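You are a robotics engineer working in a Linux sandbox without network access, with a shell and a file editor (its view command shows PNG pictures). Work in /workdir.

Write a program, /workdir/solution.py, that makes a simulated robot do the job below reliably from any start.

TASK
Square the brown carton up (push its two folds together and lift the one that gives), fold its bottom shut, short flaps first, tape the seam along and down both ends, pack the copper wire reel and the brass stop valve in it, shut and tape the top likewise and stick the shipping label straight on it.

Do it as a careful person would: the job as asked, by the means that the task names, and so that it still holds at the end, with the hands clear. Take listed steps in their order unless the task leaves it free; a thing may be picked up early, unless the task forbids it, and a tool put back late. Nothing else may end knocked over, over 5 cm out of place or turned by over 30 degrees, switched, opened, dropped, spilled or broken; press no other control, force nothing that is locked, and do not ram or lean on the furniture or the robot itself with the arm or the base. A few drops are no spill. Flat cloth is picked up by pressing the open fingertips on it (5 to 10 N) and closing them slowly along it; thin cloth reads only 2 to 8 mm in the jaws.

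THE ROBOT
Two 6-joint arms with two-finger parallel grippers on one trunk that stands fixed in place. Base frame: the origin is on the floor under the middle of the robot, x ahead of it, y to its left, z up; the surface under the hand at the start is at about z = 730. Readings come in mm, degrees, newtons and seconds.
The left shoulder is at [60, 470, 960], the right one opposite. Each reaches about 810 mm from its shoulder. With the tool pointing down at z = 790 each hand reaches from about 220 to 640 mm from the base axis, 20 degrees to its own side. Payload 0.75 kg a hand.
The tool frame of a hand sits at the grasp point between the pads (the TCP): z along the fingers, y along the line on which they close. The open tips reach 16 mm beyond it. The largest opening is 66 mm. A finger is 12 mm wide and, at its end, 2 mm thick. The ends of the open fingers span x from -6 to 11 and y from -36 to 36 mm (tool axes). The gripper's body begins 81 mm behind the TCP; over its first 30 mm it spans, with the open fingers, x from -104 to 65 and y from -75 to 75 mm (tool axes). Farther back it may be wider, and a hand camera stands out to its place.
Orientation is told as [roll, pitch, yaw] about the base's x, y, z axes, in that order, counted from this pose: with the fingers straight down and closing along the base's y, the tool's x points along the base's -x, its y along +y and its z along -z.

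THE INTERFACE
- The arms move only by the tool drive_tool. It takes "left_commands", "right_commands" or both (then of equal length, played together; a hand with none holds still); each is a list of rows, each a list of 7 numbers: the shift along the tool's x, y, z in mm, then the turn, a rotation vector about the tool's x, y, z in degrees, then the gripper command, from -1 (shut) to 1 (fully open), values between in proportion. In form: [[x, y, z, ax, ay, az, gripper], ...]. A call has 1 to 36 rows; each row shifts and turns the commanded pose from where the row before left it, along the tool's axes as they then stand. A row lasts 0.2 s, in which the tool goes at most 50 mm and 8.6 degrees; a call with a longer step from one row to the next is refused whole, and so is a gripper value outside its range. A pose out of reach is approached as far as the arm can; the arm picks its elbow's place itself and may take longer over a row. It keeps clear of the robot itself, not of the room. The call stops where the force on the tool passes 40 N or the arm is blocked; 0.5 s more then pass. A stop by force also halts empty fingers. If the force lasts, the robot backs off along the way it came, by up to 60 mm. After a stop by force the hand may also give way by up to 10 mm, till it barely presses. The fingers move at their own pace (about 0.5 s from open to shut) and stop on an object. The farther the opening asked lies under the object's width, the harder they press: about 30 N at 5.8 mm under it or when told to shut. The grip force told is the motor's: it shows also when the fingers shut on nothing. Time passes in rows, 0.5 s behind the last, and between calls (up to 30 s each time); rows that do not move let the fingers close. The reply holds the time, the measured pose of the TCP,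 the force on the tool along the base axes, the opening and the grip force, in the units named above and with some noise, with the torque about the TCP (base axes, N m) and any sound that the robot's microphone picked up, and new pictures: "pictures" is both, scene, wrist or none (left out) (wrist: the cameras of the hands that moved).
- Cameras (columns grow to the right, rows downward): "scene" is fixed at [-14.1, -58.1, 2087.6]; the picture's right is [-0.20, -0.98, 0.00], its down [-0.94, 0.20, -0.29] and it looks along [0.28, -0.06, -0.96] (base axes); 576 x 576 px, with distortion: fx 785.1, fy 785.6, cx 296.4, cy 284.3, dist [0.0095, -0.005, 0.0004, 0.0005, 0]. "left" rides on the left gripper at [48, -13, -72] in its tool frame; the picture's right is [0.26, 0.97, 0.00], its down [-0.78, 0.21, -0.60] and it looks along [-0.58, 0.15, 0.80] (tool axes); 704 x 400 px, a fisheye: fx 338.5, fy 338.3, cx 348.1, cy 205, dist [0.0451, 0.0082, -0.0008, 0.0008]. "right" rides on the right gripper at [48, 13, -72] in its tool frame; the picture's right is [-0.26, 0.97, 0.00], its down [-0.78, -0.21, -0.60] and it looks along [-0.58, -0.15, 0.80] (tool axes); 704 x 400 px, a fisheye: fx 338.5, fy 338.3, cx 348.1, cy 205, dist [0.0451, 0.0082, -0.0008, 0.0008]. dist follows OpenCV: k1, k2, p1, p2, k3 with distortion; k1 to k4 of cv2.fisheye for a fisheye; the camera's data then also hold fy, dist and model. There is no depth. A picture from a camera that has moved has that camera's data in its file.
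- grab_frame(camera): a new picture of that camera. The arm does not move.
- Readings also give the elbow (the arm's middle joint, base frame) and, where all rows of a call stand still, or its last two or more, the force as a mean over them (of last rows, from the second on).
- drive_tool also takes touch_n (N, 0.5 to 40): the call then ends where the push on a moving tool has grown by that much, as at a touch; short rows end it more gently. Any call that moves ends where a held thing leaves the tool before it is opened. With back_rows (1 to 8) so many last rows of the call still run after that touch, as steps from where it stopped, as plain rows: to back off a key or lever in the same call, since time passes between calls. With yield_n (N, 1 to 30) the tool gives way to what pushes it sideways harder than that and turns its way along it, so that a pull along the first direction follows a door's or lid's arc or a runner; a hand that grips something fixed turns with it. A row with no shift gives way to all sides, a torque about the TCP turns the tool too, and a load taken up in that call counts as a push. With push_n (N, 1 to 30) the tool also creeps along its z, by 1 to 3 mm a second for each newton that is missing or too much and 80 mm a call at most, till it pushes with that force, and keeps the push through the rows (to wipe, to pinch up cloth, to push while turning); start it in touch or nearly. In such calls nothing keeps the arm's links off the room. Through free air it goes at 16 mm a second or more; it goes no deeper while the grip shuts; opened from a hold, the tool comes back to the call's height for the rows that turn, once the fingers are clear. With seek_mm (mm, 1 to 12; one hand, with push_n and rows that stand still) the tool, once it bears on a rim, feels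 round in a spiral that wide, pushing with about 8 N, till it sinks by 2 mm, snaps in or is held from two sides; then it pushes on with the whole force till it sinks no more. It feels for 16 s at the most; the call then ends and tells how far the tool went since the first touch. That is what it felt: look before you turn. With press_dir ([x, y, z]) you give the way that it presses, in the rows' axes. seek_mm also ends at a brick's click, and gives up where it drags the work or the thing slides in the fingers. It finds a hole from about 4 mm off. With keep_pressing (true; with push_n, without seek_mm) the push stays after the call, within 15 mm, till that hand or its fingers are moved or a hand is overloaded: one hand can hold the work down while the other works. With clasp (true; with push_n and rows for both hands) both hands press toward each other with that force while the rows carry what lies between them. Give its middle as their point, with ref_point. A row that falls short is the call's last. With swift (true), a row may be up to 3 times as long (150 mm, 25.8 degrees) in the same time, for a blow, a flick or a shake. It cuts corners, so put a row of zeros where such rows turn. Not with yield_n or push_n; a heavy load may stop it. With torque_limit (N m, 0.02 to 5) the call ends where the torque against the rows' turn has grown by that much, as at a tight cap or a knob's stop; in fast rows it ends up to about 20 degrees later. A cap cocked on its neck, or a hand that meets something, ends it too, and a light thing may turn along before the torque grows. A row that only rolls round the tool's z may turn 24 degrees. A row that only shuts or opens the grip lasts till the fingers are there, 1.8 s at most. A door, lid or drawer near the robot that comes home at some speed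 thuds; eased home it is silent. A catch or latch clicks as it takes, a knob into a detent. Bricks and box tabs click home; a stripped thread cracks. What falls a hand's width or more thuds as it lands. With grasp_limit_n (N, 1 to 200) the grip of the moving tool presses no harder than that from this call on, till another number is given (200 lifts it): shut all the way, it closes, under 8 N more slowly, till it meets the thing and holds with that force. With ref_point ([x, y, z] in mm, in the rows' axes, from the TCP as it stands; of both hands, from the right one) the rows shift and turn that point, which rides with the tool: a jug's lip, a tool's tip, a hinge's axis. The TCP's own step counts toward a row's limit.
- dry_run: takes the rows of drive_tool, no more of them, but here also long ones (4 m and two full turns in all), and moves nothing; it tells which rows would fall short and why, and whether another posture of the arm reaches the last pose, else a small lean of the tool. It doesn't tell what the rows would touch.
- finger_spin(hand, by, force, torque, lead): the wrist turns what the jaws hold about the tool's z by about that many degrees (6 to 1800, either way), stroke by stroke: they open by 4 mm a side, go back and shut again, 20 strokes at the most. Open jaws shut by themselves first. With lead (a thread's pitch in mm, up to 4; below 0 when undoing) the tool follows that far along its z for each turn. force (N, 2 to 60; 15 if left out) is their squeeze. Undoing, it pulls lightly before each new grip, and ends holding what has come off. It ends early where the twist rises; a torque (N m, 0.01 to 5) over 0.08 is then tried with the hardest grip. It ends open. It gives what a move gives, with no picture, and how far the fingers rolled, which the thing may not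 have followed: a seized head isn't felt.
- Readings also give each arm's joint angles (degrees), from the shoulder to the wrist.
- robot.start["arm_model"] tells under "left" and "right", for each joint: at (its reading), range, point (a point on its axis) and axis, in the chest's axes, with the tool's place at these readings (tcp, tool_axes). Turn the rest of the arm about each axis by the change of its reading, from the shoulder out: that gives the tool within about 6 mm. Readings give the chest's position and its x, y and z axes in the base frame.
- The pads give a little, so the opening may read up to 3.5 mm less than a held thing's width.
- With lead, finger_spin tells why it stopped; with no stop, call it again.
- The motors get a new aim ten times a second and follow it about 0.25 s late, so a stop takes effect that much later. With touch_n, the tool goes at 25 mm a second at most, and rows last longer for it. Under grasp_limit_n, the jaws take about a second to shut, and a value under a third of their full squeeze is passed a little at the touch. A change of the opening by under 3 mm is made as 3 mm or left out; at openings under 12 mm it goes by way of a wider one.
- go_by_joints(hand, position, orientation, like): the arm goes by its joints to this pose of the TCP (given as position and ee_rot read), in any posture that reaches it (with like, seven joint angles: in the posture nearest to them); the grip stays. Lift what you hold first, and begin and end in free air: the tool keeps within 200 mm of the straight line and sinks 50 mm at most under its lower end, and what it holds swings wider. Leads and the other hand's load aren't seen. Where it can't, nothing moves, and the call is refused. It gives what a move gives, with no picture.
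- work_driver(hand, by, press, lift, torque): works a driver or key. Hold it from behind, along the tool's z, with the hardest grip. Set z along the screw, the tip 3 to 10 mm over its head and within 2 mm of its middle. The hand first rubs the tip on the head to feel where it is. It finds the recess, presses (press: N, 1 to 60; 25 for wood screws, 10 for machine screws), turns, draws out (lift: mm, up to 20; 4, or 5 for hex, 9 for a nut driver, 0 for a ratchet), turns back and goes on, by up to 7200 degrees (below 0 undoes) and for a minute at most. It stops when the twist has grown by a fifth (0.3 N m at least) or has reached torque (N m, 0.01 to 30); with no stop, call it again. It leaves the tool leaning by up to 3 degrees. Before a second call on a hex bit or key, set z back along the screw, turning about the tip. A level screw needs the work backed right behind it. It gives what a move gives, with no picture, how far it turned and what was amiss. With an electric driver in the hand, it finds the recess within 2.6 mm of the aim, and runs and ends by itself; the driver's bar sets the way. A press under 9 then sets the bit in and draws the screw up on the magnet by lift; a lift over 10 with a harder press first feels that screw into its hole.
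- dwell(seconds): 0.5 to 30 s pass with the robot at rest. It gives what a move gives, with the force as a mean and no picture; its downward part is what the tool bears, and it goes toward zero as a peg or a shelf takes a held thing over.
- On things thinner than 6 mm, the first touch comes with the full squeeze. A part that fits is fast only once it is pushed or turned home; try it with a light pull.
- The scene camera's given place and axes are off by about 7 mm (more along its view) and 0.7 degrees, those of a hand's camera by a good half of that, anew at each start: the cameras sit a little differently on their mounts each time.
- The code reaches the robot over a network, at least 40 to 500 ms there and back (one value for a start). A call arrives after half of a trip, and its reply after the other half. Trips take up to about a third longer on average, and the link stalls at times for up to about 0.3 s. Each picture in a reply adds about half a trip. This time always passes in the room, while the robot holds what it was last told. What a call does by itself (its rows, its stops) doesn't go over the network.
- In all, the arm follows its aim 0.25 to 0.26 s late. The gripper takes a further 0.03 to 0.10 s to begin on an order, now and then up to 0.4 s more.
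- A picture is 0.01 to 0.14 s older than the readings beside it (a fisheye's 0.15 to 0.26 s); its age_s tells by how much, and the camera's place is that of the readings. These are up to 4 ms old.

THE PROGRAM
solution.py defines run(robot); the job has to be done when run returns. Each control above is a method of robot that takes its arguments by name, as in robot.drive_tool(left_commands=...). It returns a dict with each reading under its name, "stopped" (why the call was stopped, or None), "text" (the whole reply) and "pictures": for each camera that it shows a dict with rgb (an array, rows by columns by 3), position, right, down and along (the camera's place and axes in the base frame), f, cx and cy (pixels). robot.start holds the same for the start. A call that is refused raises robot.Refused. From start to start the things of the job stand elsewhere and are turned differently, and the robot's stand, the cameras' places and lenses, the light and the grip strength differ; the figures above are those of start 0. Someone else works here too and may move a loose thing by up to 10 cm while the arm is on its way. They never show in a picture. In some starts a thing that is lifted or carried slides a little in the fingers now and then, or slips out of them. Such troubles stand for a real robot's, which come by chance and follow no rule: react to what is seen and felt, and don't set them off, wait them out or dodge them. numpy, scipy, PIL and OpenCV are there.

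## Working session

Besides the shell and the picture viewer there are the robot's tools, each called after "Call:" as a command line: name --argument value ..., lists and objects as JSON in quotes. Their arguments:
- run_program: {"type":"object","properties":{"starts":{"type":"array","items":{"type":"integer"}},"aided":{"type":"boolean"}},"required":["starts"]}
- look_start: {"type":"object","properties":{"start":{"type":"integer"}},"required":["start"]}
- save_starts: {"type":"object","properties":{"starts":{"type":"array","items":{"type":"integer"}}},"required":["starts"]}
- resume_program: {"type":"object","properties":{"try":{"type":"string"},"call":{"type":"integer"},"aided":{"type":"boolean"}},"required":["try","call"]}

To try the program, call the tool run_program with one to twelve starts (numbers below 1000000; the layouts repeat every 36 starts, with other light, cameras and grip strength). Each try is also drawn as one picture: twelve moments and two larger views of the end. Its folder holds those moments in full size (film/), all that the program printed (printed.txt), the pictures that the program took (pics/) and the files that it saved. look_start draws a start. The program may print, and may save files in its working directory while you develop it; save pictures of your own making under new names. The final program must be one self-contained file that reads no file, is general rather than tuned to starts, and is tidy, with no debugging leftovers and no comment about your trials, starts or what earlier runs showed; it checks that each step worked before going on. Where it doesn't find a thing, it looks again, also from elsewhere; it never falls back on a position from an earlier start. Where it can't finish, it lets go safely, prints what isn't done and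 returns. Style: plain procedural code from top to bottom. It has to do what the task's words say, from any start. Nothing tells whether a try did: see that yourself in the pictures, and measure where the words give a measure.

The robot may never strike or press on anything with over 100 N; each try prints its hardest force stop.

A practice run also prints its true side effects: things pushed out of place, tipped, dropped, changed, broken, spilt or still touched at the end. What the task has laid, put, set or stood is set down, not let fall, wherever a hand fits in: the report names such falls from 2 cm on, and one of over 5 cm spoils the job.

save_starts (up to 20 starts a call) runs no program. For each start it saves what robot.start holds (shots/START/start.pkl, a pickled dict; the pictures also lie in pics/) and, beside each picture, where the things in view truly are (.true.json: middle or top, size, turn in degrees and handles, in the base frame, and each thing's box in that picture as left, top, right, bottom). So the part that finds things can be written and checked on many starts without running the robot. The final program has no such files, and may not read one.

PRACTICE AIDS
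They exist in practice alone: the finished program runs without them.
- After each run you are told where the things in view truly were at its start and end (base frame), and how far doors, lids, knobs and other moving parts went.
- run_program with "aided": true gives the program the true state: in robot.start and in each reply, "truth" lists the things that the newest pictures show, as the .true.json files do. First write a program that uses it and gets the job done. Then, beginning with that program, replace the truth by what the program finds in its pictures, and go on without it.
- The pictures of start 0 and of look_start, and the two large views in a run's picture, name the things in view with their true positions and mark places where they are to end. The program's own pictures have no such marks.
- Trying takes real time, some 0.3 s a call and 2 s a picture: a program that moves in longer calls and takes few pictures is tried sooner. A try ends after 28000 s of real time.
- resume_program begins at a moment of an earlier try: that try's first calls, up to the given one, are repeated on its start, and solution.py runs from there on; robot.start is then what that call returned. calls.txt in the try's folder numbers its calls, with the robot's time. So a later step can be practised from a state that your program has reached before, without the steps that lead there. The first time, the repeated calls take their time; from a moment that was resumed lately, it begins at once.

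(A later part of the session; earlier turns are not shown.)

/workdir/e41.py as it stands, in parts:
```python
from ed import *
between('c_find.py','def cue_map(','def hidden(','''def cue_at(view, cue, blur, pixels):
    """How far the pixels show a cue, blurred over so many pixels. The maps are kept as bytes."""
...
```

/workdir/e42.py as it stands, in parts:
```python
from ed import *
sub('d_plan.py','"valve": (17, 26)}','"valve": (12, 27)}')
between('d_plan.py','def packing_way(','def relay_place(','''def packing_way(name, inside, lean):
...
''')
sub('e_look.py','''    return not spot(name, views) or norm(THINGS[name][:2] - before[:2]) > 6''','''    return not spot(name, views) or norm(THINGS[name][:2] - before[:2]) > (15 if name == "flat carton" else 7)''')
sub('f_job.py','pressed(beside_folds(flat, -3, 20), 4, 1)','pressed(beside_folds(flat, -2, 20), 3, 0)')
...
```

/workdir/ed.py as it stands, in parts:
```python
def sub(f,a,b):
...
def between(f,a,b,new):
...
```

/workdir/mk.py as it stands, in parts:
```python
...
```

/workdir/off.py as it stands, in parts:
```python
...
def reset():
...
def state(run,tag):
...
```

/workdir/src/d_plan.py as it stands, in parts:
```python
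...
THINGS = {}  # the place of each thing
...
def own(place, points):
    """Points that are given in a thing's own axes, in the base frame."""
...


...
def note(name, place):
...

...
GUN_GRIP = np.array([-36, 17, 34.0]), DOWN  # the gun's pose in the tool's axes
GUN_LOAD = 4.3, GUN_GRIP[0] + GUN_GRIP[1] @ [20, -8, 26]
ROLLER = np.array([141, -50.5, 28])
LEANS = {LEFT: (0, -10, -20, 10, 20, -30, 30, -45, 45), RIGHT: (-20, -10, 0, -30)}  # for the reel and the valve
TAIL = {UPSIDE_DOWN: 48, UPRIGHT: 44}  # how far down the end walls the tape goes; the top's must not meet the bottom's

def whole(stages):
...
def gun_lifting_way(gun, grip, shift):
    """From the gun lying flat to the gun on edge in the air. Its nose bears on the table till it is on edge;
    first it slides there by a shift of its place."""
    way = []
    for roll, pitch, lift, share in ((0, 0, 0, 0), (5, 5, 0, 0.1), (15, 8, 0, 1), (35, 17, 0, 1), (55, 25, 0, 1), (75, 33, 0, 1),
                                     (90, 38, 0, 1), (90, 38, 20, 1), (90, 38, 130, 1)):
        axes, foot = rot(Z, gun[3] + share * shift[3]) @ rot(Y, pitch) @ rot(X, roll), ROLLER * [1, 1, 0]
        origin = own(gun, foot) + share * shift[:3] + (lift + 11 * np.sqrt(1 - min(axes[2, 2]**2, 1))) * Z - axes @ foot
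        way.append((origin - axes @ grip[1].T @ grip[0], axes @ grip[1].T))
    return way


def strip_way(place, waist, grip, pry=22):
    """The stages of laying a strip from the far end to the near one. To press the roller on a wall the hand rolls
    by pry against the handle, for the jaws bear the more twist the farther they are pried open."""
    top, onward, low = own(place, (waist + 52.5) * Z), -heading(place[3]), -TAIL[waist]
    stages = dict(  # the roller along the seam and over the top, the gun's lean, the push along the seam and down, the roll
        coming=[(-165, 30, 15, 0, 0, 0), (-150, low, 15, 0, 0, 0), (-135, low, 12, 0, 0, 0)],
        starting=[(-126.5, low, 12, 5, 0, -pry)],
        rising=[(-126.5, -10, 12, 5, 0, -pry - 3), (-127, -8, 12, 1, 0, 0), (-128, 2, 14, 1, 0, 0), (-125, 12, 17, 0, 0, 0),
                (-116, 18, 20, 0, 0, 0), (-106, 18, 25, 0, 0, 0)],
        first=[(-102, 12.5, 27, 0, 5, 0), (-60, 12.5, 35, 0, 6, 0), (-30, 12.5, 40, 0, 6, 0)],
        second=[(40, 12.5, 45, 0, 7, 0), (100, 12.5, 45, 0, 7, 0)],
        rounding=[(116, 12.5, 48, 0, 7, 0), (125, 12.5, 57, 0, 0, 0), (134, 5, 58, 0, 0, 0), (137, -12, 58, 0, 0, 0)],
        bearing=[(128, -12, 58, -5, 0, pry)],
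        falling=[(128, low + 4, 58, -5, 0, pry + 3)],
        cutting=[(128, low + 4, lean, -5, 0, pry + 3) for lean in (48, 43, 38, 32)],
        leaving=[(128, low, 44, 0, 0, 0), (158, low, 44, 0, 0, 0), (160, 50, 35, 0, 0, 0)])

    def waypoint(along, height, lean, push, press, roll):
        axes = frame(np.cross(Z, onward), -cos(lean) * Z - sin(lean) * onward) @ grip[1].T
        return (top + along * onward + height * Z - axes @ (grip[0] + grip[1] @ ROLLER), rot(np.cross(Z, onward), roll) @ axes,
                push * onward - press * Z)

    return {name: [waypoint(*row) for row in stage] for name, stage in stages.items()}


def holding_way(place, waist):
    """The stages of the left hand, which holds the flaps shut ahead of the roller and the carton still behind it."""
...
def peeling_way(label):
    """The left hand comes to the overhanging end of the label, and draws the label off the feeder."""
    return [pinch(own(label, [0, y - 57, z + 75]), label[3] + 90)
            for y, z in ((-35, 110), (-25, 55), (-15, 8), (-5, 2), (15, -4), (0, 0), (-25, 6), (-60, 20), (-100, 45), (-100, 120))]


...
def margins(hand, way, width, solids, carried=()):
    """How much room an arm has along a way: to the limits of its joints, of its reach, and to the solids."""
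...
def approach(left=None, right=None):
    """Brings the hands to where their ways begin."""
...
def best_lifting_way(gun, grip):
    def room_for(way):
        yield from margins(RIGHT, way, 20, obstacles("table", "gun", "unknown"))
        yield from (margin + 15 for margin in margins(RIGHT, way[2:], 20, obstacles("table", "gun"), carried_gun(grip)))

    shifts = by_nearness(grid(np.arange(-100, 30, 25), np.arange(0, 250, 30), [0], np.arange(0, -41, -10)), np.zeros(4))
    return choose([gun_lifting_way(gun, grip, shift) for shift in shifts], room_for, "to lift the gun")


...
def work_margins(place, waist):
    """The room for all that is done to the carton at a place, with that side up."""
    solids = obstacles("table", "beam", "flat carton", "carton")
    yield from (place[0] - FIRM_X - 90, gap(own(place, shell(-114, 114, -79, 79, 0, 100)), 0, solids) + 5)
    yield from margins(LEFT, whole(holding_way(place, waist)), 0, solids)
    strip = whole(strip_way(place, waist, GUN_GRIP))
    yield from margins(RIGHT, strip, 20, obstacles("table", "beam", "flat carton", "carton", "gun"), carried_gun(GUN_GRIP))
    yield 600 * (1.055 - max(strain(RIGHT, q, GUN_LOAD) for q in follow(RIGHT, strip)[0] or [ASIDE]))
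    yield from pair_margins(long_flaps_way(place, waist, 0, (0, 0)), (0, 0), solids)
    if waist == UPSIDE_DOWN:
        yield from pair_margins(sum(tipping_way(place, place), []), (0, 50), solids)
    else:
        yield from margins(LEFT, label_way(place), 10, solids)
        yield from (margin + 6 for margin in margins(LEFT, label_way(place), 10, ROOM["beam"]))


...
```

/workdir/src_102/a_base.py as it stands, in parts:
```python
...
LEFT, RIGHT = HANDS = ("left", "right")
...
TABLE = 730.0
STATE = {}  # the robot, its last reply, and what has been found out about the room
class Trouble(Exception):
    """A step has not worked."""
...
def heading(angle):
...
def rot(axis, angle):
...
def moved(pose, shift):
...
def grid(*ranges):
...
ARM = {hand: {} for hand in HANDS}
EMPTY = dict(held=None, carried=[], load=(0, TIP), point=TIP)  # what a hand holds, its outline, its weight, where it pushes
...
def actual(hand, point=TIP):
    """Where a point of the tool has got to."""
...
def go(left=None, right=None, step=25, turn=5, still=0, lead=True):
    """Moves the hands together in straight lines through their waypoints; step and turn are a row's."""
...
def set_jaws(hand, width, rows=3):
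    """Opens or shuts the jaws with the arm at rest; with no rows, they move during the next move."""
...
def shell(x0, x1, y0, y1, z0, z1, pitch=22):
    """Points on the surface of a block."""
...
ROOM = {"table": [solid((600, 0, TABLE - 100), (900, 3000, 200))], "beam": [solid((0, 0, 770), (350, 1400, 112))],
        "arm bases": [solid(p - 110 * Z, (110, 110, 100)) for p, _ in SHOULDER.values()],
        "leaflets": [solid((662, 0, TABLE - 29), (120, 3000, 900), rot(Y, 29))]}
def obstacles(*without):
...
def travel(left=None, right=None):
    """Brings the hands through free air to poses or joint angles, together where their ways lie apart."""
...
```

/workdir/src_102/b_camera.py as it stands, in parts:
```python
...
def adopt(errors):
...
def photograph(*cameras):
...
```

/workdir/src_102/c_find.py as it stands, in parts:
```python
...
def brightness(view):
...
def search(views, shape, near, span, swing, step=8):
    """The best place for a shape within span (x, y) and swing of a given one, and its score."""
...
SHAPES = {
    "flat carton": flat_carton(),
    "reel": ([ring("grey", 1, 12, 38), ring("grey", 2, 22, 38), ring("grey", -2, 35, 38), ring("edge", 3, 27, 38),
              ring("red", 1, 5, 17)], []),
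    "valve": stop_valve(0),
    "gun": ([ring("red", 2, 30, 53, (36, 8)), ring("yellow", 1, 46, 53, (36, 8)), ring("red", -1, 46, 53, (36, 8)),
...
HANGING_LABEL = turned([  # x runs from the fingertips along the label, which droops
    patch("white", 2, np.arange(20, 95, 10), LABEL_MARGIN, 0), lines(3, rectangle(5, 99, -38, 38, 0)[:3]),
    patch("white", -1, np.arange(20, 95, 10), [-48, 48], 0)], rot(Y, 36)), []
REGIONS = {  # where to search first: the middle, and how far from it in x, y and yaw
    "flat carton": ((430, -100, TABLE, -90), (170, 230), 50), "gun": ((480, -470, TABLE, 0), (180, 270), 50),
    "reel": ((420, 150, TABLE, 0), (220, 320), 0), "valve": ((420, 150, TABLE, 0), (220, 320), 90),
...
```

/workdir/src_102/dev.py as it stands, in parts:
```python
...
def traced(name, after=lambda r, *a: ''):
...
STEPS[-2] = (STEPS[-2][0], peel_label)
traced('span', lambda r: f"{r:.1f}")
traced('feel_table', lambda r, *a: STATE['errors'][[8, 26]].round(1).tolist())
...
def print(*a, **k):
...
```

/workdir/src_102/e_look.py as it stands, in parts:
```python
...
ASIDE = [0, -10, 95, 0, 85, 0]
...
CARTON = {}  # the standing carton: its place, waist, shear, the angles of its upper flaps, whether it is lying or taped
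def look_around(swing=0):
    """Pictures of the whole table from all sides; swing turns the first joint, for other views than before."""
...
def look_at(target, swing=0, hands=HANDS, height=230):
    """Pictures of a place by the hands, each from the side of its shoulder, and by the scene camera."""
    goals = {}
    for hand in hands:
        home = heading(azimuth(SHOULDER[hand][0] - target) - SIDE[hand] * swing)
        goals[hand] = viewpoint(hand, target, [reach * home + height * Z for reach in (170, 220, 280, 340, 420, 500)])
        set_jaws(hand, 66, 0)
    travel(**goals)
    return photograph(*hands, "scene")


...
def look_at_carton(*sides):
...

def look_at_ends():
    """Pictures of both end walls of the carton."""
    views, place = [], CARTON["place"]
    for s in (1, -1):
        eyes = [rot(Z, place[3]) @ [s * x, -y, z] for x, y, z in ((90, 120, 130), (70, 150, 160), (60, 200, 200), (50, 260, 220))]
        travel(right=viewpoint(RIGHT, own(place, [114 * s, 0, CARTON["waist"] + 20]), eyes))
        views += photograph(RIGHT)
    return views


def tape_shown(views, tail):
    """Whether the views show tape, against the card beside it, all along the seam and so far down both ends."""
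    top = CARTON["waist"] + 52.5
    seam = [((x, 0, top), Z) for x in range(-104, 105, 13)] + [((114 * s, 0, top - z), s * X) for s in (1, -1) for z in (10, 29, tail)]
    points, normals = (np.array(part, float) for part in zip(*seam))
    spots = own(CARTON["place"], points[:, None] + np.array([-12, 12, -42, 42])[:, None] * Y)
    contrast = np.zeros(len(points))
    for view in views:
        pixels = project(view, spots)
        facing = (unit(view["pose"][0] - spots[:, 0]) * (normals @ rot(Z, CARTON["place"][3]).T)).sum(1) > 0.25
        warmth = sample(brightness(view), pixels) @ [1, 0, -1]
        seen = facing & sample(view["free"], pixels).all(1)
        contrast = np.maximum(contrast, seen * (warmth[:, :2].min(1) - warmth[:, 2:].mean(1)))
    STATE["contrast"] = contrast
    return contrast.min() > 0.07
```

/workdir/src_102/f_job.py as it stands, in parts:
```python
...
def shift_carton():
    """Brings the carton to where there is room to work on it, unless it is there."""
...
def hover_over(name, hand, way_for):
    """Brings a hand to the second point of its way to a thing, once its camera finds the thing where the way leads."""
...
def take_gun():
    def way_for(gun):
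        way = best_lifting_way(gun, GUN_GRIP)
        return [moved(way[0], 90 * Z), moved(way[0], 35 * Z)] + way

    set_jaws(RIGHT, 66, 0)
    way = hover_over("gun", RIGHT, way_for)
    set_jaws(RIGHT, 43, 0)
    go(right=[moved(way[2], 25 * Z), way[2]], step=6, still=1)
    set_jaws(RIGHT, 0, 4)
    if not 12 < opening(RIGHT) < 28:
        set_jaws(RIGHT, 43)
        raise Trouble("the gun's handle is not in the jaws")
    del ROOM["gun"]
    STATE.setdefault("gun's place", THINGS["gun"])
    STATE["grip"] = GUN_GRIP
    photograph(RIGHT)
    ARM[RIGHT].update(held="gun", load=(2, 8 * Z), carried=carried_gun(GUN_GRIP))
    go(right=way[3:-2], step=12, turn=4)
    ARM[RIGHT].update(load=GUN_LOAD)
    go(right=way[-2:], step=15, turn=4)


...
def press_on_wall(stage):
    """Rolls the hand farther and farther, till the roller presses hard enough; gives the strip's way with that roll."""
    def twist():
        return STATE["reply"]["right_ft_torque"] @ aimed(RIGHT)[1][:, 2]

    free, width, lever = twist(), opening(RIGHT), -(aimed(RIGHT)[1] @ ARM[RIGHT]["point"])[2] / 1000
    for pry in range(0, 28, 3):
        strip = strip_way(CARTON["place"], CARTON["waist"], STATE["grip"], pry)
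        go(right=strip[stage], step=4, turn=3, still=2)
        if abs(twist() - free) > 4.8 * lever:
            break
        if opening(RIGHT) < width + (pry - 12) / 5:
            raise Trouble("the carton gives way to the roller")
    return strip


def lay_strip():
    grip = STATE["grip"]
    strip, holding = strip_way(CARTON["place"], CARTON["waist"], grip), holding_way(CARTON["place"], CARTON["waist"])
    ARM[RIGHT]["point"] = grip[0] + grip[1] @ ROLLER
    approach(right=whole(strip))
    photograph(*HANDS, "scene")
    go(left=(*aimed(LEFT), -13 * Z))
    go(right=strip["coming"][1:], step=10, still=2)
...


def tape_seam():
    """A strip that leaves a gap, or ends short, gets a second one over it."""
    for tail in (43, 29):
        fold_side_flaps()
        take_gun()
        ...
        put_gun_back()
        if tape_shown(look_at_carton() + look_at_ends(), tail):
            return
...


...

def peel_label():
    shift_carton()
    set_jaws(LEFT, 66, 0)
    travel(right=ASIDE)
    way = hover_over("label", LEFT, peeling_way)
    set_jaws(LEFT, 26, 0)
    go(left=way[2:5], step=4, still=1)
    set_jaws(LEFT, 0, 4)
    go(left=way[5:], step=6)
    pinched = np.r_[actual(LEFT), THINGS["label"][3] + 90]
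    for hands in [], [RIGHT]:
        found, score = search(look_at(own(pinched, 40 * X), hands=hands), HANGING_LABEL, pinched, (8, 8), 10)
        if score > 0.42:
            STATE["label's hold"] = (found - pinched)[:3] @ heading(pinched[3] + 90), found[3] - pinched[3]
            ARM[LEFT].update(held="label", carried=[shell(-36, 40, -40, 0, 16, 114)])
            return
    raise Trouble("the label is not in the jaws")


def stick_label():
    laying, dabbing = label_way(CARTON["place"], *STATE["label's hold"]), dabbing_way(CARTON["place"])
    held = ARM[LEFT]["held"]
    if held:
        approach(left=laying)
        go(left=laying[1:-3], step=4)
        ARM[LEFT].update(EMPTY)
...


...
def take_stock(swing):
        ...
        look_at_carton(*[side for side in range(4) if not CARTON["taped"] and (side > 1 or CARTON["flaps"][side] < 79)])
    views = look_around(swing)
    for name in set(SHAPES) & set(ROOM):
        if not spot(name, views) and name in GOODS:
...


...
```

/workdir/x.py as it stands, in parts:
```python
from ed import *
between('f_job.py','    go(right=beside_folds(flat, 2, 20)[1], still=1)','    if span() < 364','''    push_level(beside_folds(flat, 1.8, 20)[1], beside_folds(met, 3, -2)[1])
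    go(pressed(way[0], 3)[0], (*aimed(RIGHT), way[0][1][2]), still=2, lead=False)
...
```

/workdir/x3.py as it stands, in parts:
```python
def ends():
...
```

```bash
cd /workdir; export OMP_NUM_THREADS=1 OPENBLAS_NUM_THREADS=1; cat > /tmp/e.py <<'E'
from ed import *
sub('d_plan.py','(-25, 6), (-60, 20), (-100, 45), (-100, 120))]','(-25, 6), (-55, 20), (-75, 52), (-100, 90),\n                         (-100, 120))]')
sub('d_plan.py','obstacles("table", "gun", "unknown"))','obstacles("table", "gun", "unknown", "leaflets"))')
sub('d_plan.py','grid(np.arange(-100, 30, 25), np.arange(0, 250, 30), [0], np.arange(0, -41, -10))','grid(np.arange(-175, 30, 25), np.arange(-60, 250, 30), [0], np.arange(0, -41, -10))')
sub('c_find.py','(180, 270), 50)','(180, 270), 90)')
sub('e_look.py','''    goals = {}
    for hand in hands:''','''    goals, hands = {}, [hand for hand in hands if not ARM[hand]["held"]]
    for hand in hands:''')
sub('e_look.py','"""Pictures of a place by the hands, each','"""Pictures of a place by the free hands, each')
sub('e_look.py','def tape_shown(views, tail):\n    """Whether the views show tape, against the card beside it, all along the seam and so far down both ends."""\n    top = CARTON["waist"] + 52.5',
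 'def tape_shown(tail):\n    """Whether tape shows, against the card beside it, all along the seam and so far down both ends."""\n    views, top = look_at_carton() + look_at_ends(), CARTON["waist"] + 52.5')
sub('e_look.py','def look_at_ends():','''def gun_seat():
    """Where the right hand's camera shows the red parts of the gun that it holds."""
    r, g, b = np.moveaxis(brightness(photograph(RIGHT)[0])[:, 220:500] - STATE["right colour"], -1, 0)
    return (r - g > 0.25) & (g - b < 0.05)


def look_at_ends():''')
sub('f_job.py','''    STATE["grip"] = GUN_GRIP
    photograph(RIGHT)
''','''    STATE.update(grip=GUN_GRIP, seat=gun_seat())
''')
sub('f_job.py','''    grip = STATE["grip"]
    strip, holding = strip_way(CARTON["place"], CARTON["waist"], grip), holding_way(CARTON["place"], CARTON["waist"])
    ARM[RIGHT]["point"] = grip[0] + grip[1] @ ROLLER
    approach(right=whole(strip))
    photograph(*HANDS, "scene")
''','''    strip, holding = strip_way(CARTON["place"], CARTON["waist"]), holding_way(CARTON["place"], CARTON["waist"])
    ARM[RIGHT]["point"] = HELD_ROLLER
    approach(right=whole(strip))
    seat = gun_seat()
    STATE["score"] = (seat & STATE["seat"]).sum() / (seat | STATE["seat"]).sum()
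    if (seat & STATE["seat"]).sum() < 0.66 * (seat | STATE["seat"]).sum():
        STATE["grip"] = moved(GUN_GRIP, 18 * Z)
        raise Trouble("the gun has slid in the jaws")
''')
sub('f_job.py','strip_way(CARTON["place"], CARTON["waist"], STATE["grip"], pry)','strip_way(CARTON["place"], CARTON["waist"], pry)')
sub('d_plan.py','def strip_way(place, waist, grip, pry=22):','def strip_way(place, waist, pry=22):')
sub('d_plan.py','''@ grip[1].T
        return (top + along * onward + height * Z - axes @ (grip[0] + grip[1] @ ROLLER), rot(np.cross(Z, onward), roll) @ axes,''','''@ GUN_GRIP[1].T
        return (top + along * onward + height * Z - axes @ HELD_ROLLER, rot(np.cross(Z, onward), roll) @ axes,''')
sub('d_plan.py','ROLLER = np.array([141, -50.5, 28])\n','ROLLER = np.array([141, -50.5, 28])\nHELD_ROLLER = GUN_GRIP[0] + GUN_GRIP[1] @ ROLLER\n')
sub('d_plan.py','strip_way(place, waist, GUN_GRIP)','strip_way(place, waist)')
sub('f_job.py','''    for tail in (43, 29):
''','''    if CARTON["taped"] and tape_shown(29):
        return
    for tail in (43, 29):
''')
sub('f_job.py','tape_shown(look_at_carton() + look_at_ends(), tail)','tape_shown(tail)')
between('f_job.py','def peel_label():','def stick_label():','''def peel_label():
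    if ARM[LEFT]["held"]:
        approach(left=peeling_way(THINGS["label"])[-1:])
    else:
        shift_carton()
        set_jaws(LEFT, 66, 0)
        travel(right=ASIDE)
        way = hover_over("label", LEFT, peeling_way)
        set_jaws(LEFT, 26, 0)
        go(left=way[2:5], step=4, still=1)
        set_jaws(LEFT, 0, 4)
        ARM[LEFT]["held"] = "label"
        go(left=way[5:], step=6)
    pinched = np.r_[actual(LEFT), THINGS["label"][3] + 90]
    for hands in [], [RIGHT]:
        found, score = search(look_at(own(pinched, 40 * X), hands=hands), HANGING_LABEL, pinched, (8, 8), 10)
        if score > 0.42:
            STATE["label's hold"] = (found - pinched)[:3] @ heading(pinched[3] + 90), found[3] - pinched[3]
            ARM[LEFT]["carried"] = [shell(-36, 40, -40, 0, 16, 114)]
            return
    ARM[LEFT].update(EMPTY)
    raise Trouble("the label is not in the jaws")


''')
sub('f_job.py','''    views = look_around(swing)
    for name in set(SHAPES) & set(ROOM):''','''    if ARM[LEFT]["held"]:
        return
    views = look_around(swing)
    for name in set(SHAPES) & set(ROOM):''')
sub('dev.py',"traced('span'","traced('gun_seat', lambda r: f\"{(r & STATE.get('seat', r)).sum() / (r | STATE.get('seat', r)).sum():.2f}\")\ntraced('span'")
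sub('f_job.py','''    STATE["score"] = (seat & STATE["seat"]).sum() / (seat | STATE["seat"]).sum()
''','')
E
PYTHONPATH=. python3 /tmp/e.py; cat > t64.py <<'E'
exec(open('/workdir/off.py').read())
reset()
for k,(x,y,a) in dict({23:(474,40,-96),34:(444,139,-106),21:(481,70,-77),12:(479,286,-121),0:(545,59,-120),16:(510,87,-62),27:(481,140,-58),24:(489,98,-120),29:(474,201,-111),35:(503,96,-71),26:(597,192,-91)}).items():
    w=peeling_way(np.array([x,y,TABLE,a]));print(k,np.array(list(margins(LEFT,w,26,ROOM['beam']+ROOM['arm bases']))).round())
d=state('102_start10',8);adopt(STATE['errors'])
for y in range(-280,-500,-60):
    o=''
    for x in range(440,680,30):
        g=np.array([x,y,TABLE,0]);note('gun',g);t=time.time()
        try: best_lifting_way(g,GUN_GRIP);o+=f"{STATE['margin']:4.0f}"
        except Trouble: o+='   -'
    print(y,o,time.time()-t)
E
python3 t64.py
```

```text
23 [205.  60.  63.  58.  38.  39.  50.  42.  31.  32.  32.  42.  65.]
34 [321.  60.  69.  61.  32.  32.  42.  34.  26.  27.  13.  34.  64.]
21 [168.  60.  59.  54.  33.  33.  43.  35.  27.  30.  41.  42.  60.]
12 [338.  60.  70.  65.  58.  57.  56.  57.  56.  48.  65.  59.  71.]
0 [200.  60.  64.  59.  53.  52.  50.  51.  53.  57.  61.  66.  68.]
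16 [100.  60.  52.  48.  43.  43.  42.  43.  43.  44.  47.  49.  52.]
27 [134.  60.  56.  52.  40.  41.  46.  43.  34.  38.  51.  53.  55.]
24 [267.  60.  67.  62.  56.  55.  54.  55.  56.  52.  64.  68.  70.]
29 [338.  54.  70.  65.  52.  57.  56.  57.  44.  40.  51.  51.  71.]
35 [159.  60.  58.  53.  47.  48.  47.  47.  39.  39.  53.  56.  58.]
26 [225.  60.  65.  60.  54.  53.  51.  53.  54.  57.  61.  66.  68.]
-280    -   -   -   -   -  15  22   - 2.4497361183166504
-340   25  25  25  25  25  25  22   - 2.464755058288574
-400   25  25  25  25  25  25  22   - 2.960479974746704
-460   25  25  25  25  25  25  22   - 3.2825419902801514
```

```bash
cd /workdir; export OMP_NUM_THREADS=1 OPENBLAS_NUM_THREADS=1; python3 mk.py most=4
```

```text
(no output)
```

Call:
run_program --starts '[30,31,32,33,34,35,23,19,10,21,37,39]' --aided true

```text
start 30: the program ran to its end; ended at 476 s after 217 calls; force stops 0; side effects: none; picture: runs/103_start30/film.png
truly, at the start (base frame, mm): brown carton middle [420.0, -80.0, 732.0], turned -90.0 degrees; copper wire reel middle [347.0, 145.0, 749.0], turned -170.0 degrees; brown carton inside top [375.0, -80.0, 808.0], turned -90.0 degrees; brass stop valve middle [269.0, 129.0, 750.0], turned -74.0 degrees; shipping label middle [515.0, 155.0, 805.0], turned -90.0 degrees; brown carton front bottom flap middle [331.0, -80.0, 732.0], turned to 0.0 degrees (shut 90.0, open 0.0); brown carton left bottom flap middle [335.0, -45.0, 738.0], turned to 0.0 degrees (shut 90.0, open 0.0); brown carton back bottom flap middle [331.0, -230.0, 741.0], turned to 0.0 degrees (shut 90.0, open 0.0); brown carton left wall middle [420.0, -45.0, 738.0], turned to 2.0 degrees (shut 90.0, open 0.0); brown carton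 back wall middle [420.0, -230.0, 741.0], turned to 178.0 degrees (shut 90.0, open 0.0); terminal block middle [357.0, 333.0, 748.0], turned -90.0 degrees; label feeder middle [541.0, 155.0, 767.0], turned -90.0 degrees; brown carton left top flap middle [505.0, -45.0, 738.0], turned to 0.0 degrees (shut 90.0, open 0.0); brown carton front top flap middle [509.0, -80.0, 732.0], turned to 0.0 degrees (shut 90.0, open 0.0); terminal cover middle [481.0, 336.0, 751.0], turned -90.0 degrees; brown carton back top flap middle [509.0, -230.0, 741.0], turned to 0.0 degrees (shut 90.0, open 0.0)
truly, at the end (base frame, mm): brown carton middle [329.0, -80.0, 856.0], turned -155.0 degrees; copper wire reel middle [347.0, 145.0, 749.0], turned -170.0 degrees; brown carton inside top [362.0, -149.0, 901.0], turned -155.0 degrees; brass stop valve middle [269.0, 129.0, 750.0], turned -74.0 degrees; shipping label middle [515.0, 155.0, 805.0], turned -90.0 degrees; brown carton right bottom flap middle [272.0, -191.0, 941.0], turned to 0.0 degrees (shut 90.0, open 0.0); brown carton right wall middle [272.0, -191.0, 856.0], turned to 100.0 degrees (shut 90.0, open 0.0); brown carton front bottom flap middle [329.0, -80.0, 945.0], turned to 0.5 degrees (shut 90.0, open 0.0); brown carton back bottom flap middle [417.0, -205.0, 945.0], turned to 0.0 degrees (shut 90.0, open 0.0); brown carton back wall middle [417.0, -205.0, 856.0], turned to 80.0 degrees (shut 90.0, open 0.0); brown carton right top flap middle [272.0, -191.0, 772.0], turned to -0.0 degrees (shut 90.0, open 0.0); brown carton left bottom flap middle [474.0, -95.0, 941.0], turned to 0.0 degrees (shut 90.0, open 0.0); thumb nut middle [419.0, 430.0, 747.0], turned 90.0 degrees; ball bearing middle [419.0, 485.0,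 745.0], turned -90.0 degrees; thumb nut middle [357.0, 430.0, 747.0], turned 90.0 degrees; ball bearing middle [357.0, 485.0, 745.0], turned -90.0 degrees
truly, parts that move: brown carton front bottom flap turns from 90 (shut) to 0 (open) degrees: 0 at the start, 0 to 0.5 on the way, 0.5 at the end; brown carton left bottom flap turns from 90 (shut) to 0 (open) degrees: 0 at the start, 0 to 0 on the way, 0 at the end; brown carton back bottom flap turns from 90 (shut) to 0 (open) degrees: 0 at the start, 0 to 0 on the way, 0 at the end; brown carton left wall turns from 90 (shut) to 0 (open) degrees: 2 at the start, 2 to 135 on the way, 100 at the end; brown carton back wall turns from 90 (shut) to 0 (open) degrees: 178 at the start, 45 to 178 on the way, 80 at the end; brown carton left top flap turns from 90 (shut) to 0 (open) degrees: 0 at the start, 0 to 0 on the way, 0 at the end; brown carton front top flap turns from 90 (shut) to 0 (open) degrees: 0 at the start, 0 to 0.2 on the way, 0.2 at the end; brown carton back top flap turns from 90 (shut) to 0 (open) degrees: 0 at the start, 0 to 0.1 on the way, 0.1 at the end

start 31: the program ran to its end; ended at 1146 s after 385 calls; force stops 0; side effects: none; picture: runs/103_start31/film.png
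truly, at the start (base frame, mm): brown carton middle [392.0, -129.0, 732.0], turned -59.0 degrees; copper wire reel middle [345.0, 151.0, 749.0], turned -13.0 degrees; brown carton inside top [354.0, -152.0, 808.0], turned -59.0 degrees; brass stop valve middle [452.0, 94.0, 750.0], turned 143.0 degrees; shipping label middle [543.0, 189.0, 805.0], turned -85.0 degrees; brown carton left bottom flap middle [301.0, -143.0, 738.0], turned to 0.0 degrees (shut 90.0, open 0.0); brown carton left wall middle [374.0, -99.0, 738.0], turned to 2.0 degrees (shut 90.0, open 0.0); brown carton front bottom flap middle [315.0, -175.0, 732.0], turned to 0.0 degrees (shut 90.0, open 0.0); brown carton left top flap middle [447.0, -56.0, 738.0], turned to 0.0 degrees (shut 90.0, open 0.0); brown carton front top flap middle [468.0, -84.0, 732.0], turned to 0.0 degrees (shut 90.0, open 0.0); brown carton back bottom flap middle [392.0, -304.0, 741.0], turned to 0.0 degrees (shut 90.0, open 0.0); brown carton back wall middle [468.0, -258.0, 741.0], turned to 178.0 degrees (shut 90.0, open 0.0); brown carton back top flap middle [545.0, -213.0, 741.0], turned to 0.0 degrees (shut 90.0, open 0.0); terminal block middle [357.0, 333.0, 748.0], turned -90.0 degrees; label feeder middle [569.0, 191.0, 767.0], turned -85.0 degrees; terminal cover middle [481.0, 336.0, 751.0], turned -90.0 degrees
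truly, at the end (base frame, mm): brown carton middle [385.0, -72.0, 782.0], turned 8.0 degrees; shipping label middle [397.0, -127.0, 835.0], turned -81.0 degrees; red tape gun middle [452.0, -485.0, 759.0], turned -14.0 degrees; thumb nut middle [419.0, 430.0, 747.0], turned 90.0 degrees; thumb nut middle [357.0, 430.0, 747.0], turned 90.0 degrees; ball bearing middle [419.0, 485.0, 745.0], turned -90.0 degrees; ball bearing middle [357.0, 485.0, 745.0], turned -90.0 degrees; thumb nut middle [481.0, 430.0, 747.0], turned 90.0 degrees; shaft cap middle [419.0, 375.0, 746.0], turned -90.0 degrees; shaft sleeve middle [481.0, 485.0, 745.0], turned -90.0 degrees; motor parts board middle [450.0, 402.0, 735.0], turned -90.0 degrees; capacitor middle [543.0, 375.0, 766.0], turned -90.0 degrees; terminal block middle [357.0, 333.0, 748.0], turned -90.0 degrees; terminal cover middle [481.0, 336.0, 751.0], turned -90.0 degrees; thumb nut middle [543.0, 430.0, 747.0], turned 90.0 degrees; dust collar middle [543.0, 485.0, 744.0], turned -90.0 degrees
truly, parts that move: brown carton left bottom flap turns from 90 (shut) to 0 (open) degrees: 0 at the start, 0 to 150.6 on the way, 89.7 at the end; brown carton left wall turns from 90 (shut) to 0 (open) degrees: 2 at the start, 2 to 135 on the way, 91.6 at the end; brown carton front bottom flap turns from 90 (shut) to 0 (open) degrees: 0 at the start, -1.5 to 90.4 on the way, 90 at the end; brown carton left top flap turns from 90 (shut) to 0 (open) degrees: 0 at the start, 0 to 146.9 on the way, 90 at the end; brown carton front top flap turns from 90 (shut) to 0 (open) degrees: 0 at the start, -52.6 to 90.4 on the way, 90.3 at the end; brown carton back bottom flap turns from 90 (shut) to 0 (open) degrees: 0 at the start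, 0 to 90.6 on the way, 90 at the end; brown carton back wall turns from 90 (shut) to 0 (open) degrees: 178 at the start, 45 to 178 on the way, 88.4 at the end; brown carton back top flap turns from 90 (shut) to 0 (open) degrees: 0 at the start, -56.1 to 90.6 on the way, 90.1 at the end

start 32: the program ran to its end; ended at 1104 s after 380 calls; force stops 0; side effects: none; picture: runs/103_start32/film.png
truly, at the start (base frame, mm): brown carton middle [401.0, -149.0, 732.0], turned -77.0 degrees; copper wire reel middle [470.0, 30.0, 749.0], turned 105.0 degrees; brown carton inside top [357.0, -159.0, 808.0], turned -77.0 degrees; brass stop valve middle [344.0, 86.0, 750.0], turned -151.0 degrees; shipping label middle [501.0, 148.0, 805.0], turned -79.0 degrees; brown carton left wall middle [393.0, -115.0, 738.0], turned to 2.0 degrees (shut 90.0, open 0.0); brown carton left bottom flap middle [310.0, -134.0, 738.0], turned to 0.0 degrees (shut 90.0, open 0.0); brown carton front bottom flap middle [314.0, -169.0, 732.0], turned to 0.0 degrees (shut 90.0, open 0.0); brown carton back wall middle [434.0, -296.0, 741.0], turned to 178.0 degrees (shut 90.0, open 0.0); brown carton back bottom flap middle [347.0, -315.0, 741.0], turned to 0.0 degrees (shut 90.0, open 0.0); brown carton left top flap middle [476.0, -97.0, 738.0], turned to 0.0 degrees (shut 90.0, open 0.0); brown carton front top flap middle [488.0, -130.0, 732.0], turned to 0.0 degrees (shut 90.0, open 0.0); brown carton back top flap middle [520.0, -276.0, 741.0], turned to 0.0 degrees (shut 90.0, open 0.0); label feeder middle [527.0, 153.0, 767.0], turned -79.0 degrees; terminal block middle [407.0, 283.0, 748.0], turned -90.0 degrees; red tape gun middle [509.0, -512.0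, 759.0], turned -2.0 degrees
truly, at the end (base frame, mm): brown carton middle [384.0, -74.0, 782.0], turned 8.0 degrees; shipping label middle [391.0, -124.0, 835.0], turned -82.0 degrees; ball bearing middle [407.0, 435.0, 745.0], turned -90.0 degrees; ball bearing middle [469.0, 435.0, 745.0], turned -90.0 degrees; thumb nut middle [407.0, 380.0, 747.0], turned 90.0 degrees; thumb nut middle [469.0, 380.0, 747.0], turned 90.0 degrees; red tape gun middle [515.0, -509.0, 759.0], turned -2.0 degrees; thumb nut middle [531.0, 380.0, 747.0], turned 90.0 degrees; shaft cap middle [469.0, 325.0, 746.0], turned -90.0 degrees; motor parts board middle [500.0, 352.0, 735.0], turned -90.0 degrees; brown carton back top flap middle [396.0, -189.0, 833.0], turned to 90.2 degrees (shut 90.0, open 0.0); terminal block middle [407.0, 283.0, 748.0], turned -90.0 degrees; brown carton back wall middle [402.0, -227.0, 782.0], turned to 88.5 degrees (shut 90.0, open 0.0); thumb nut middle [593.0, 380.0, 747.0], turned 90.0 degrees; capacitor middle [593.0, 325.0, 766.0], turned -90.0 degrees; terminal cover middle [531.0, 286.0, 751.0], turned -90.0 degrees
truly, parts that move: brown carton left wall turns from 90 (shut) to 0 (open) degrees: 2 at the start, 2 to 135 on the way, 91.5 at the end; brown carton left bottom flap turns from 90 (shut) to 0 (open) degrees: 0 at the start, 0 to 149.6 on the way, 89.7 at the end; brown carton front bottom flap turns from 90 (shut) to 0 (open) degrees: 0 at the start, -1.7 to 90.4 on the way, 90 at the end; brown carton back wall turns from 90 (shut) to 0 (open) degrees: 178 at the start, 45 to 178 on the way, 88.5 at the end; brown carton back bottom flap turns from 90 (shut) to 0 (open) degrees: 0 at the start, 0 to 90.6 on the way, 90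 at the end; brown carton left top flap turns from 90 (shut) to 0 (open) degrees: 0 at the start, 0 to 148.3 on the way, 90.7 at the end; brown carton front top flap turns from 90 (shut) to 0 (open) degrees: 0 at the start, -50.5 to 90.5 on the way, 90.4 at the end; brown carton back top flap turns from 90 (shut) to 0 (open) degrees: 0 at the start, -54.6 to 90.8 on the way, 90.2 at the end

start 33: the program ran to its end; ended at 1184 s after 402 calls; force stops 0; side effects: none; picture: runs/103_start33/film.png
truly, at the start (base frame, mm): brown carton middle [403.0, -37.0, 732.0], turned -91.0 degrees; copper wire reel middle [369.0, 243.0, 749.0], turned -13.0 degrees; brown carton inside top [358.0, -36.0, 808.0], turned -91.0 degrees; brass stop valve middle [399.0, 126.0, 750.0], turned -154.0 degrees; shipping label middle [560.0, 114.0, 805.0], turned -86.0 degrees; brown carton front bottom flap middle [314.0, -36.0, 732.0], turned to 0.0 degrees (shut 90.0, open 0.0); brown carton left bottom flap middle [318.0, -1.0, 738.0], turned to 0.0 degrees (shut 90.0, open 0.0); brown carton left wall middle [403.0, -2.0, 738.0], turned to 2.0 degrees (shut 90.0, open 0.0); brown carton back bottom flap middle [312.0, -185.0, 741.0], turned to 0.0 degrees (shut 90.0, open 0.0); terminal cover middle [481.0, 336.0, 751.0], turned -90.0 degrees; terminal block middle [357.0, 333.0, 748.0], turned -90.0 degrees; brown carton back wall middle [401.0, -187.0, 741.0], turned to 178.0 degrees (shut 90.0, open 0.0); shaft cap middle [419.0, 375.0, 746.0], turned -90.0 degrees; speed knob middle [543.0, 320.0, 748.0], turned -90.0 degrees; capacitor middle [543.0, 375.0, 766.0], turned -90.0 degrees; brown carton left top flap middle [488.0, -3.0, 738.0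], turned to 0.0 degrees (shut 90.0, open 0.0)
truly, at the end (base frame, mm): brown carton middle [385.0, -70.0, 782.0], turned 6.0 degrees; shipping label middle [393.0, -119.0, 835.0], turned -84.0 degrees; red tape gun middle [440.0, -437.0, 759.0], turned 20.0 degrees; thumb nut middle [419.0, 430.0, 747.0], turned 90.0 degrees; ball bearing middle [419.0, 485.0, 745.0], turned -90.0 degrees; thumb nut middle [357.0, 430.0, 747.0], turned 90.0 degrees; ball bearing middle [357.0, 485.0, 745.0], turned -90.0 degrees; thumb nut middle [481.0, 430.0, 747.0], turned 90.0 degrees; shaft sleeve middle [481.0, 485.0, 745.0], turned -90.0 degrees; shaft cap middle [419.0, 375.0, 746.0], turned -90.0 degrees; motor parts board middle [450.0, 402.0, 735.0], turned -90.0 degrees; capacitor middle [543.0, 375.0, 766.0], turned -90.0 degrees; terminal cover middle [481.0, 336.0, 751.0], turned -90.0 degrees; terminal block middle [357.0, 333.0, 748.0], turned -90.0 degrees; thumb nut middle [543.0, 430.0, 747.0], turned 90.0 degrees; dust collar middle [543.0, 485.0, 744.0], turned -90.0 degrees
truly, parts that move: brown carton front bottom flap turns from 90 (shut) to 0 (open) degrees: 0 at the start, -1.5 to 90.4 on the way, 90 at the end; brown carton left bottom flap turns from 90 (shut) to 0 (open) degrees: 0 at the start, 0 to 148.2 on the way, 89.7 at the end; brown carton left wall turns from 90 (shut) to 0 (open) degrees: 2 at the start, 2 to 135 on the way, 89 at the end; brown carton back bottom flap turns from 90 (shut) to 0 (open) degrees: 0 at the start, 0 to 90.4 on the way, 90 at the end; brown carton back wall turns from 90 (shut) to 0 (open) degrees: 178 at the start, 45 to 178 on the way, 91 at the end; brown carton left top flap turns from 90 (shut) to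 0 (open) degrees: 0 at the start, 0 to 147.1 on the way, 90 at the end; brown carton back top flap turns from 90 (shut) to 0 (open) degrees: 0 at the start, -56.5 to 90.6 on the way, 90.2 at the end; brown carton front top flap turns from 90 (shut) to 0 (open) degrees: 0 at the start, -52.7 to 90.5 on the way, 90.3 at the end

start 34: the program ran to its end; ended at 1052 s after 400 calls; force stops 1, the hardest at 40 N; side effects: none; picture: runs/103_start34/film.png
truly, at the start (base frame, mm): brown carton middle [393.0, -162.0, 732.0], turned -59.0 degrees; copper wire reel middle [307.0, 87.0, 749.0], turned 170.0 degrees; brown carton inside top [355.0, -185.0, 808.0], turned -59.0 degrees; brass stop valve middle [536.0, 9.0, 750.0], turned -6.0 degrees; shipping label middle [444.0, 139.0, 805.0], turned -106.0 degrees; brown carton left bottom flap middle [302.0, -176.0, 738.0], turned to 0.0 degrees (shut 90.0, open 0.0); brown carton left wall middle [374.0, -132.0, 738.0], turned to 2.0 degrees (shut 90.0, open 0.0); brown carton front bottom flap middle [317.0, -208.0, 732.0], turned to 0.0 degrees (shut 90.0, open 0.0); brown carton left top flap middle [447.0, -88.0, 738.0], turned to 0.0 degrees (shut 90.0, open 0.0); brown carton front top flap middle [469.0, -116.0, 732.0], turned to 0.0 degrees (shut 90.0, open 0.0); label feeder middle [469.0, 132.0, 767.0], turned -106.0 degrees; brown carton back bottom flap middle [395.0, -336.0, 741.0], turned to 0.0 degrees (shut 90.0, open 0.0); brown carton back wall middle [471.0, -290.0, 741.0], turned to 178.0 degrees (shut 90.0, open 0.0); terminal block middle [357.0, 283.0, 748.0], turned -90.0 degrees; brown carton back top flap middle [546.0, -244.0, 741.0], turned to 0.0 degrees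 (shut 90.0, open 0.0); terminal cover middle [481.0, 286.0, 751.0], turned -90.0 degrees
truly, at the end (base frame, mm): brown carton middle [396.0, -66.0, 782.0], turned 5.0 degrees; copper wire reel middle [420.0, -104.0, 755.0], turned -167.0 degrees; brown carton inside top [403.0, -142.0, 738.0], turned 5.0 degrees; brass stop valve middle [536.0, 9.0, 750.0], turned -6.0 degrees; shipping label middle [444.0, 139.0, 805.0], turned -106.0 degrees; brown carton front top flap middle [394.0, -48.0, 867.0], turned to -27.2 degrees (shut 90.0, open 0.0); brown carton back top flap middle [411.0, -236.0, 867.0], turned to -27.6 degrees (shut 90.0, open 0.0); brown carton right top flap middle [514.0, -132.0, 867.0], turned to 0.1 degrees (shut 90.0, open 0.0); brown carton left top flap middle [291.0, -153.0, 867.0], turned to 0.0 degrees (shut 90.0, open 0.0); brown carton back wall middle [410.0, -219.0, 782.0], turned to 89.8 degrees (shut 90.0, open 0.0); brown carton right wall middle [514.0, -132.0, 782.0], turned to 90.2 degrees (shut 90.0, open 0.0); brown carton left wall middle [291.0, -153.0, 782.0], turned to 90.2 degrees (shut 90.0, open 0.0); brown carton front bottom flap middle [400.0, -104.0, 732.0], turned to 90.3 degrees (shut 90.0, open 0.0); brown carton back bottom flap middle [406.0, -181.0, 732.0], turned to 90.2 degrees (shut 90.0, open 0.0); brown carton right bottom flap middle [476.0, -135.0, 736.0], turned to 90.0 degrees (shut 90.0, open 0.0); brown carton left bottom flap middle [329.0, -149.0, 736.0], turned to 90.0 degrees (shut 90.0, open 0.0)
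truly, parts that move: brown carton left bottom flap turns from 90 (shut) to 0 (open) degrees: 0 at the start, 0 to 148.3 on the way, 90 at the end; brown carton left wall turns from 90 (shut) to 0 (open) degrees: 2 at the start, 2 to 135 on the way, 90.2 at the end; brown carton front bottom flap turns from 90 (shut) to 0 (open) degrees: 0 at the start, -1.5 to 90.8 on the way, 90.3 at the end; brown carton left top flap turns from 90 (shut) to 0 (open) degrees: 0 at the start, 0 to 0 on the way, 0 at the end; brown carton front top flap turns from 90 (shut) to 0 (open) degrees: 0 at the start, -53.7 to 2 on the way, -27.2 at the end; brown carton back bottom flap turns from 90 (shut) to 0 (open) degrees: 0 at the start, 0 to 90.9 on the way, 90.2 at the end; brown carton back wall turns from 90 (shut) to 0 (open) degrees: 178 at the start, 45 to 178 on the way, 89.8 at the end; brown carton back top flap turns from 90 (shut) to 0 (open) degrees: 0 at the start, -54.6 to 4.2 on the way, -27.6 at the end

start 35: the program ran to its end; ended at 1025 s after 364 calls; force stops 0; side effects: none; picture: runs/103_start35/film.png
truly, at the start (base frame, mm): brown carton middle [350.0, -131.0, 732.0], turned -94.0 degrees; copper wire reel middle [299.0, 242.0, 749.0], turned -58.0 degrees; brown carton inside top [306.0, -128.0, 808.0], turned -94.0 degrees; brass stop valve middle [286.0, 129.0, 750.0], turned -71.0 degrees; shipping label middle [503.0, 96.0, 805.0], turned -71.0 degrees; brown carton left wall middle [352.0, -96.0, 738.0], turned to 2.0 degrees (shut 90.0, open 0.0); brown carton left bottom flap middle [268.0, -91.0, 738.0], turned to 0.0 degrees (shut 90.0, open 0.0); brown carton front bottom flap middle [261.0, -126.0, 732.0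], turned to 0.0 degrees (shut 90.0, open 0.0); brown carton left top flap middle [437.0, -102.0, 738.0], turned to 0.0 degrees (shut 90.0, open 0.0); brown carton front top flap middle [439.0, -137.0, 732.0], turned to 0.0 degrees (shut 90.0, open 0.0); brown carton back wall middle [340.0, -281.0, 741.0], turned to 178.0 degrees (shut 90.0, open 0.0); brown carton back bottom flap middle [251.0, -275.0, 741.0], turned to 0.0 degrees (shut 90.0, open 0.0); brown carton back top flap middle [429.0, -287.0, 741.0], turned to 0.0 degrees (shut 90.0, open 0.0); label feeder middle [528.0, 104.0, 767.0], turned -71.0 degrees; terminal block middle [357.0, 333.0, 748.0], turned -90.0 degrees; terminal cover middle [481.0, 336.0, 751.0], turned -90.0 degrees
truly, at the end (base frame, mm): brown carton middle [380.0, -70.0, 782.0], turned 8.0 degrees; shipping label middle [388.0, -119.0, 835.0], turned -83.0 degrees; red tape gun middle [465.0, -469.0, 759.0], turned 20.0 degrees; thumb nut middle [419.0, 430.0, 747.0], turned 90.0 degrees; ball bearing middle [419.0, 485.0, 745.0], turned -90.0 degrees; thumb nut middle [357.0, 430.0, 747.0], turned 90.0 degrees; ball bearing middle [357.0, 485.0, 745.0], turned -90.0 degrees; thumb nut middle [481.0, 430.0, 747.0], turned 90.0 degrees; shaft sleeve middle [481.0, 485.0, 745.0], turned -90.0 degrees; shaft cap middle [419.0, 375.0, 746.0], turned -90.0 degrees; motor parts board middle [450.0, 402.0, 735.0], turned -90.0 degrees; capacitor middle [543.0, 375.0, 766.0], turned -90.0 degrees; terminal block middle [357.0, 333.0, 748.0], turned -90.0 degrees; terminal cover middle [481.0, 336.0, 751.0], turned -90.0 degrees; thumb nut middle [543.0, 430.0, 747.0], turned 90.0 degrees; dust collar middle [543.0, 485.0, 744.0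], turned -90.0 degrees
truly, parts that move: brown carton left wall turns from 90 (shut) to 0 (open) degrees: 2 at the start, 2 to 135 on the way, 90.9 at the end; brown carton left bottom flap turns from 90 (shut) to 0 (open) degrees: 0 at the start, 0 to 148.5 on the way, 89.7 at the end; brown carton front bottom flap turns from 90 (shut) to 0 (open) degrees: 0 at the start, -1.5 to 90.5 on the way, 90 at the end; brown carton left top flap turns from 90 (shut) to 0 (open) degrees: 0 at the start, 0 to 147.3 on the way, 90.9 at the end; brown carton front top flap turns from 90 (shut) to 0 (open) degrees: 0 at the start, -50.9 to 90.7 on the way, 90.4 at the end; brown carton back wall turns from 90 (shut) to 0 (open) degrees: 178 at the start, 45 to 178 on the way, 89.1 at the end; brown carton back bottom flap turns from 90 (shut) to 0 (open) degrees: 0 at the start, 0 to 90.7 on the way, 90 at the end; brown carton back top flap turns from 90 (shut) to 0 (open) degrees: 0 at the start, -54.4 to 91 on the way, 90.2 at the end

start 23: the program ran to its end; ended at 1532 s after 538 calls; force stops 0; side effects: none; picture: runs/103_start23/film.png
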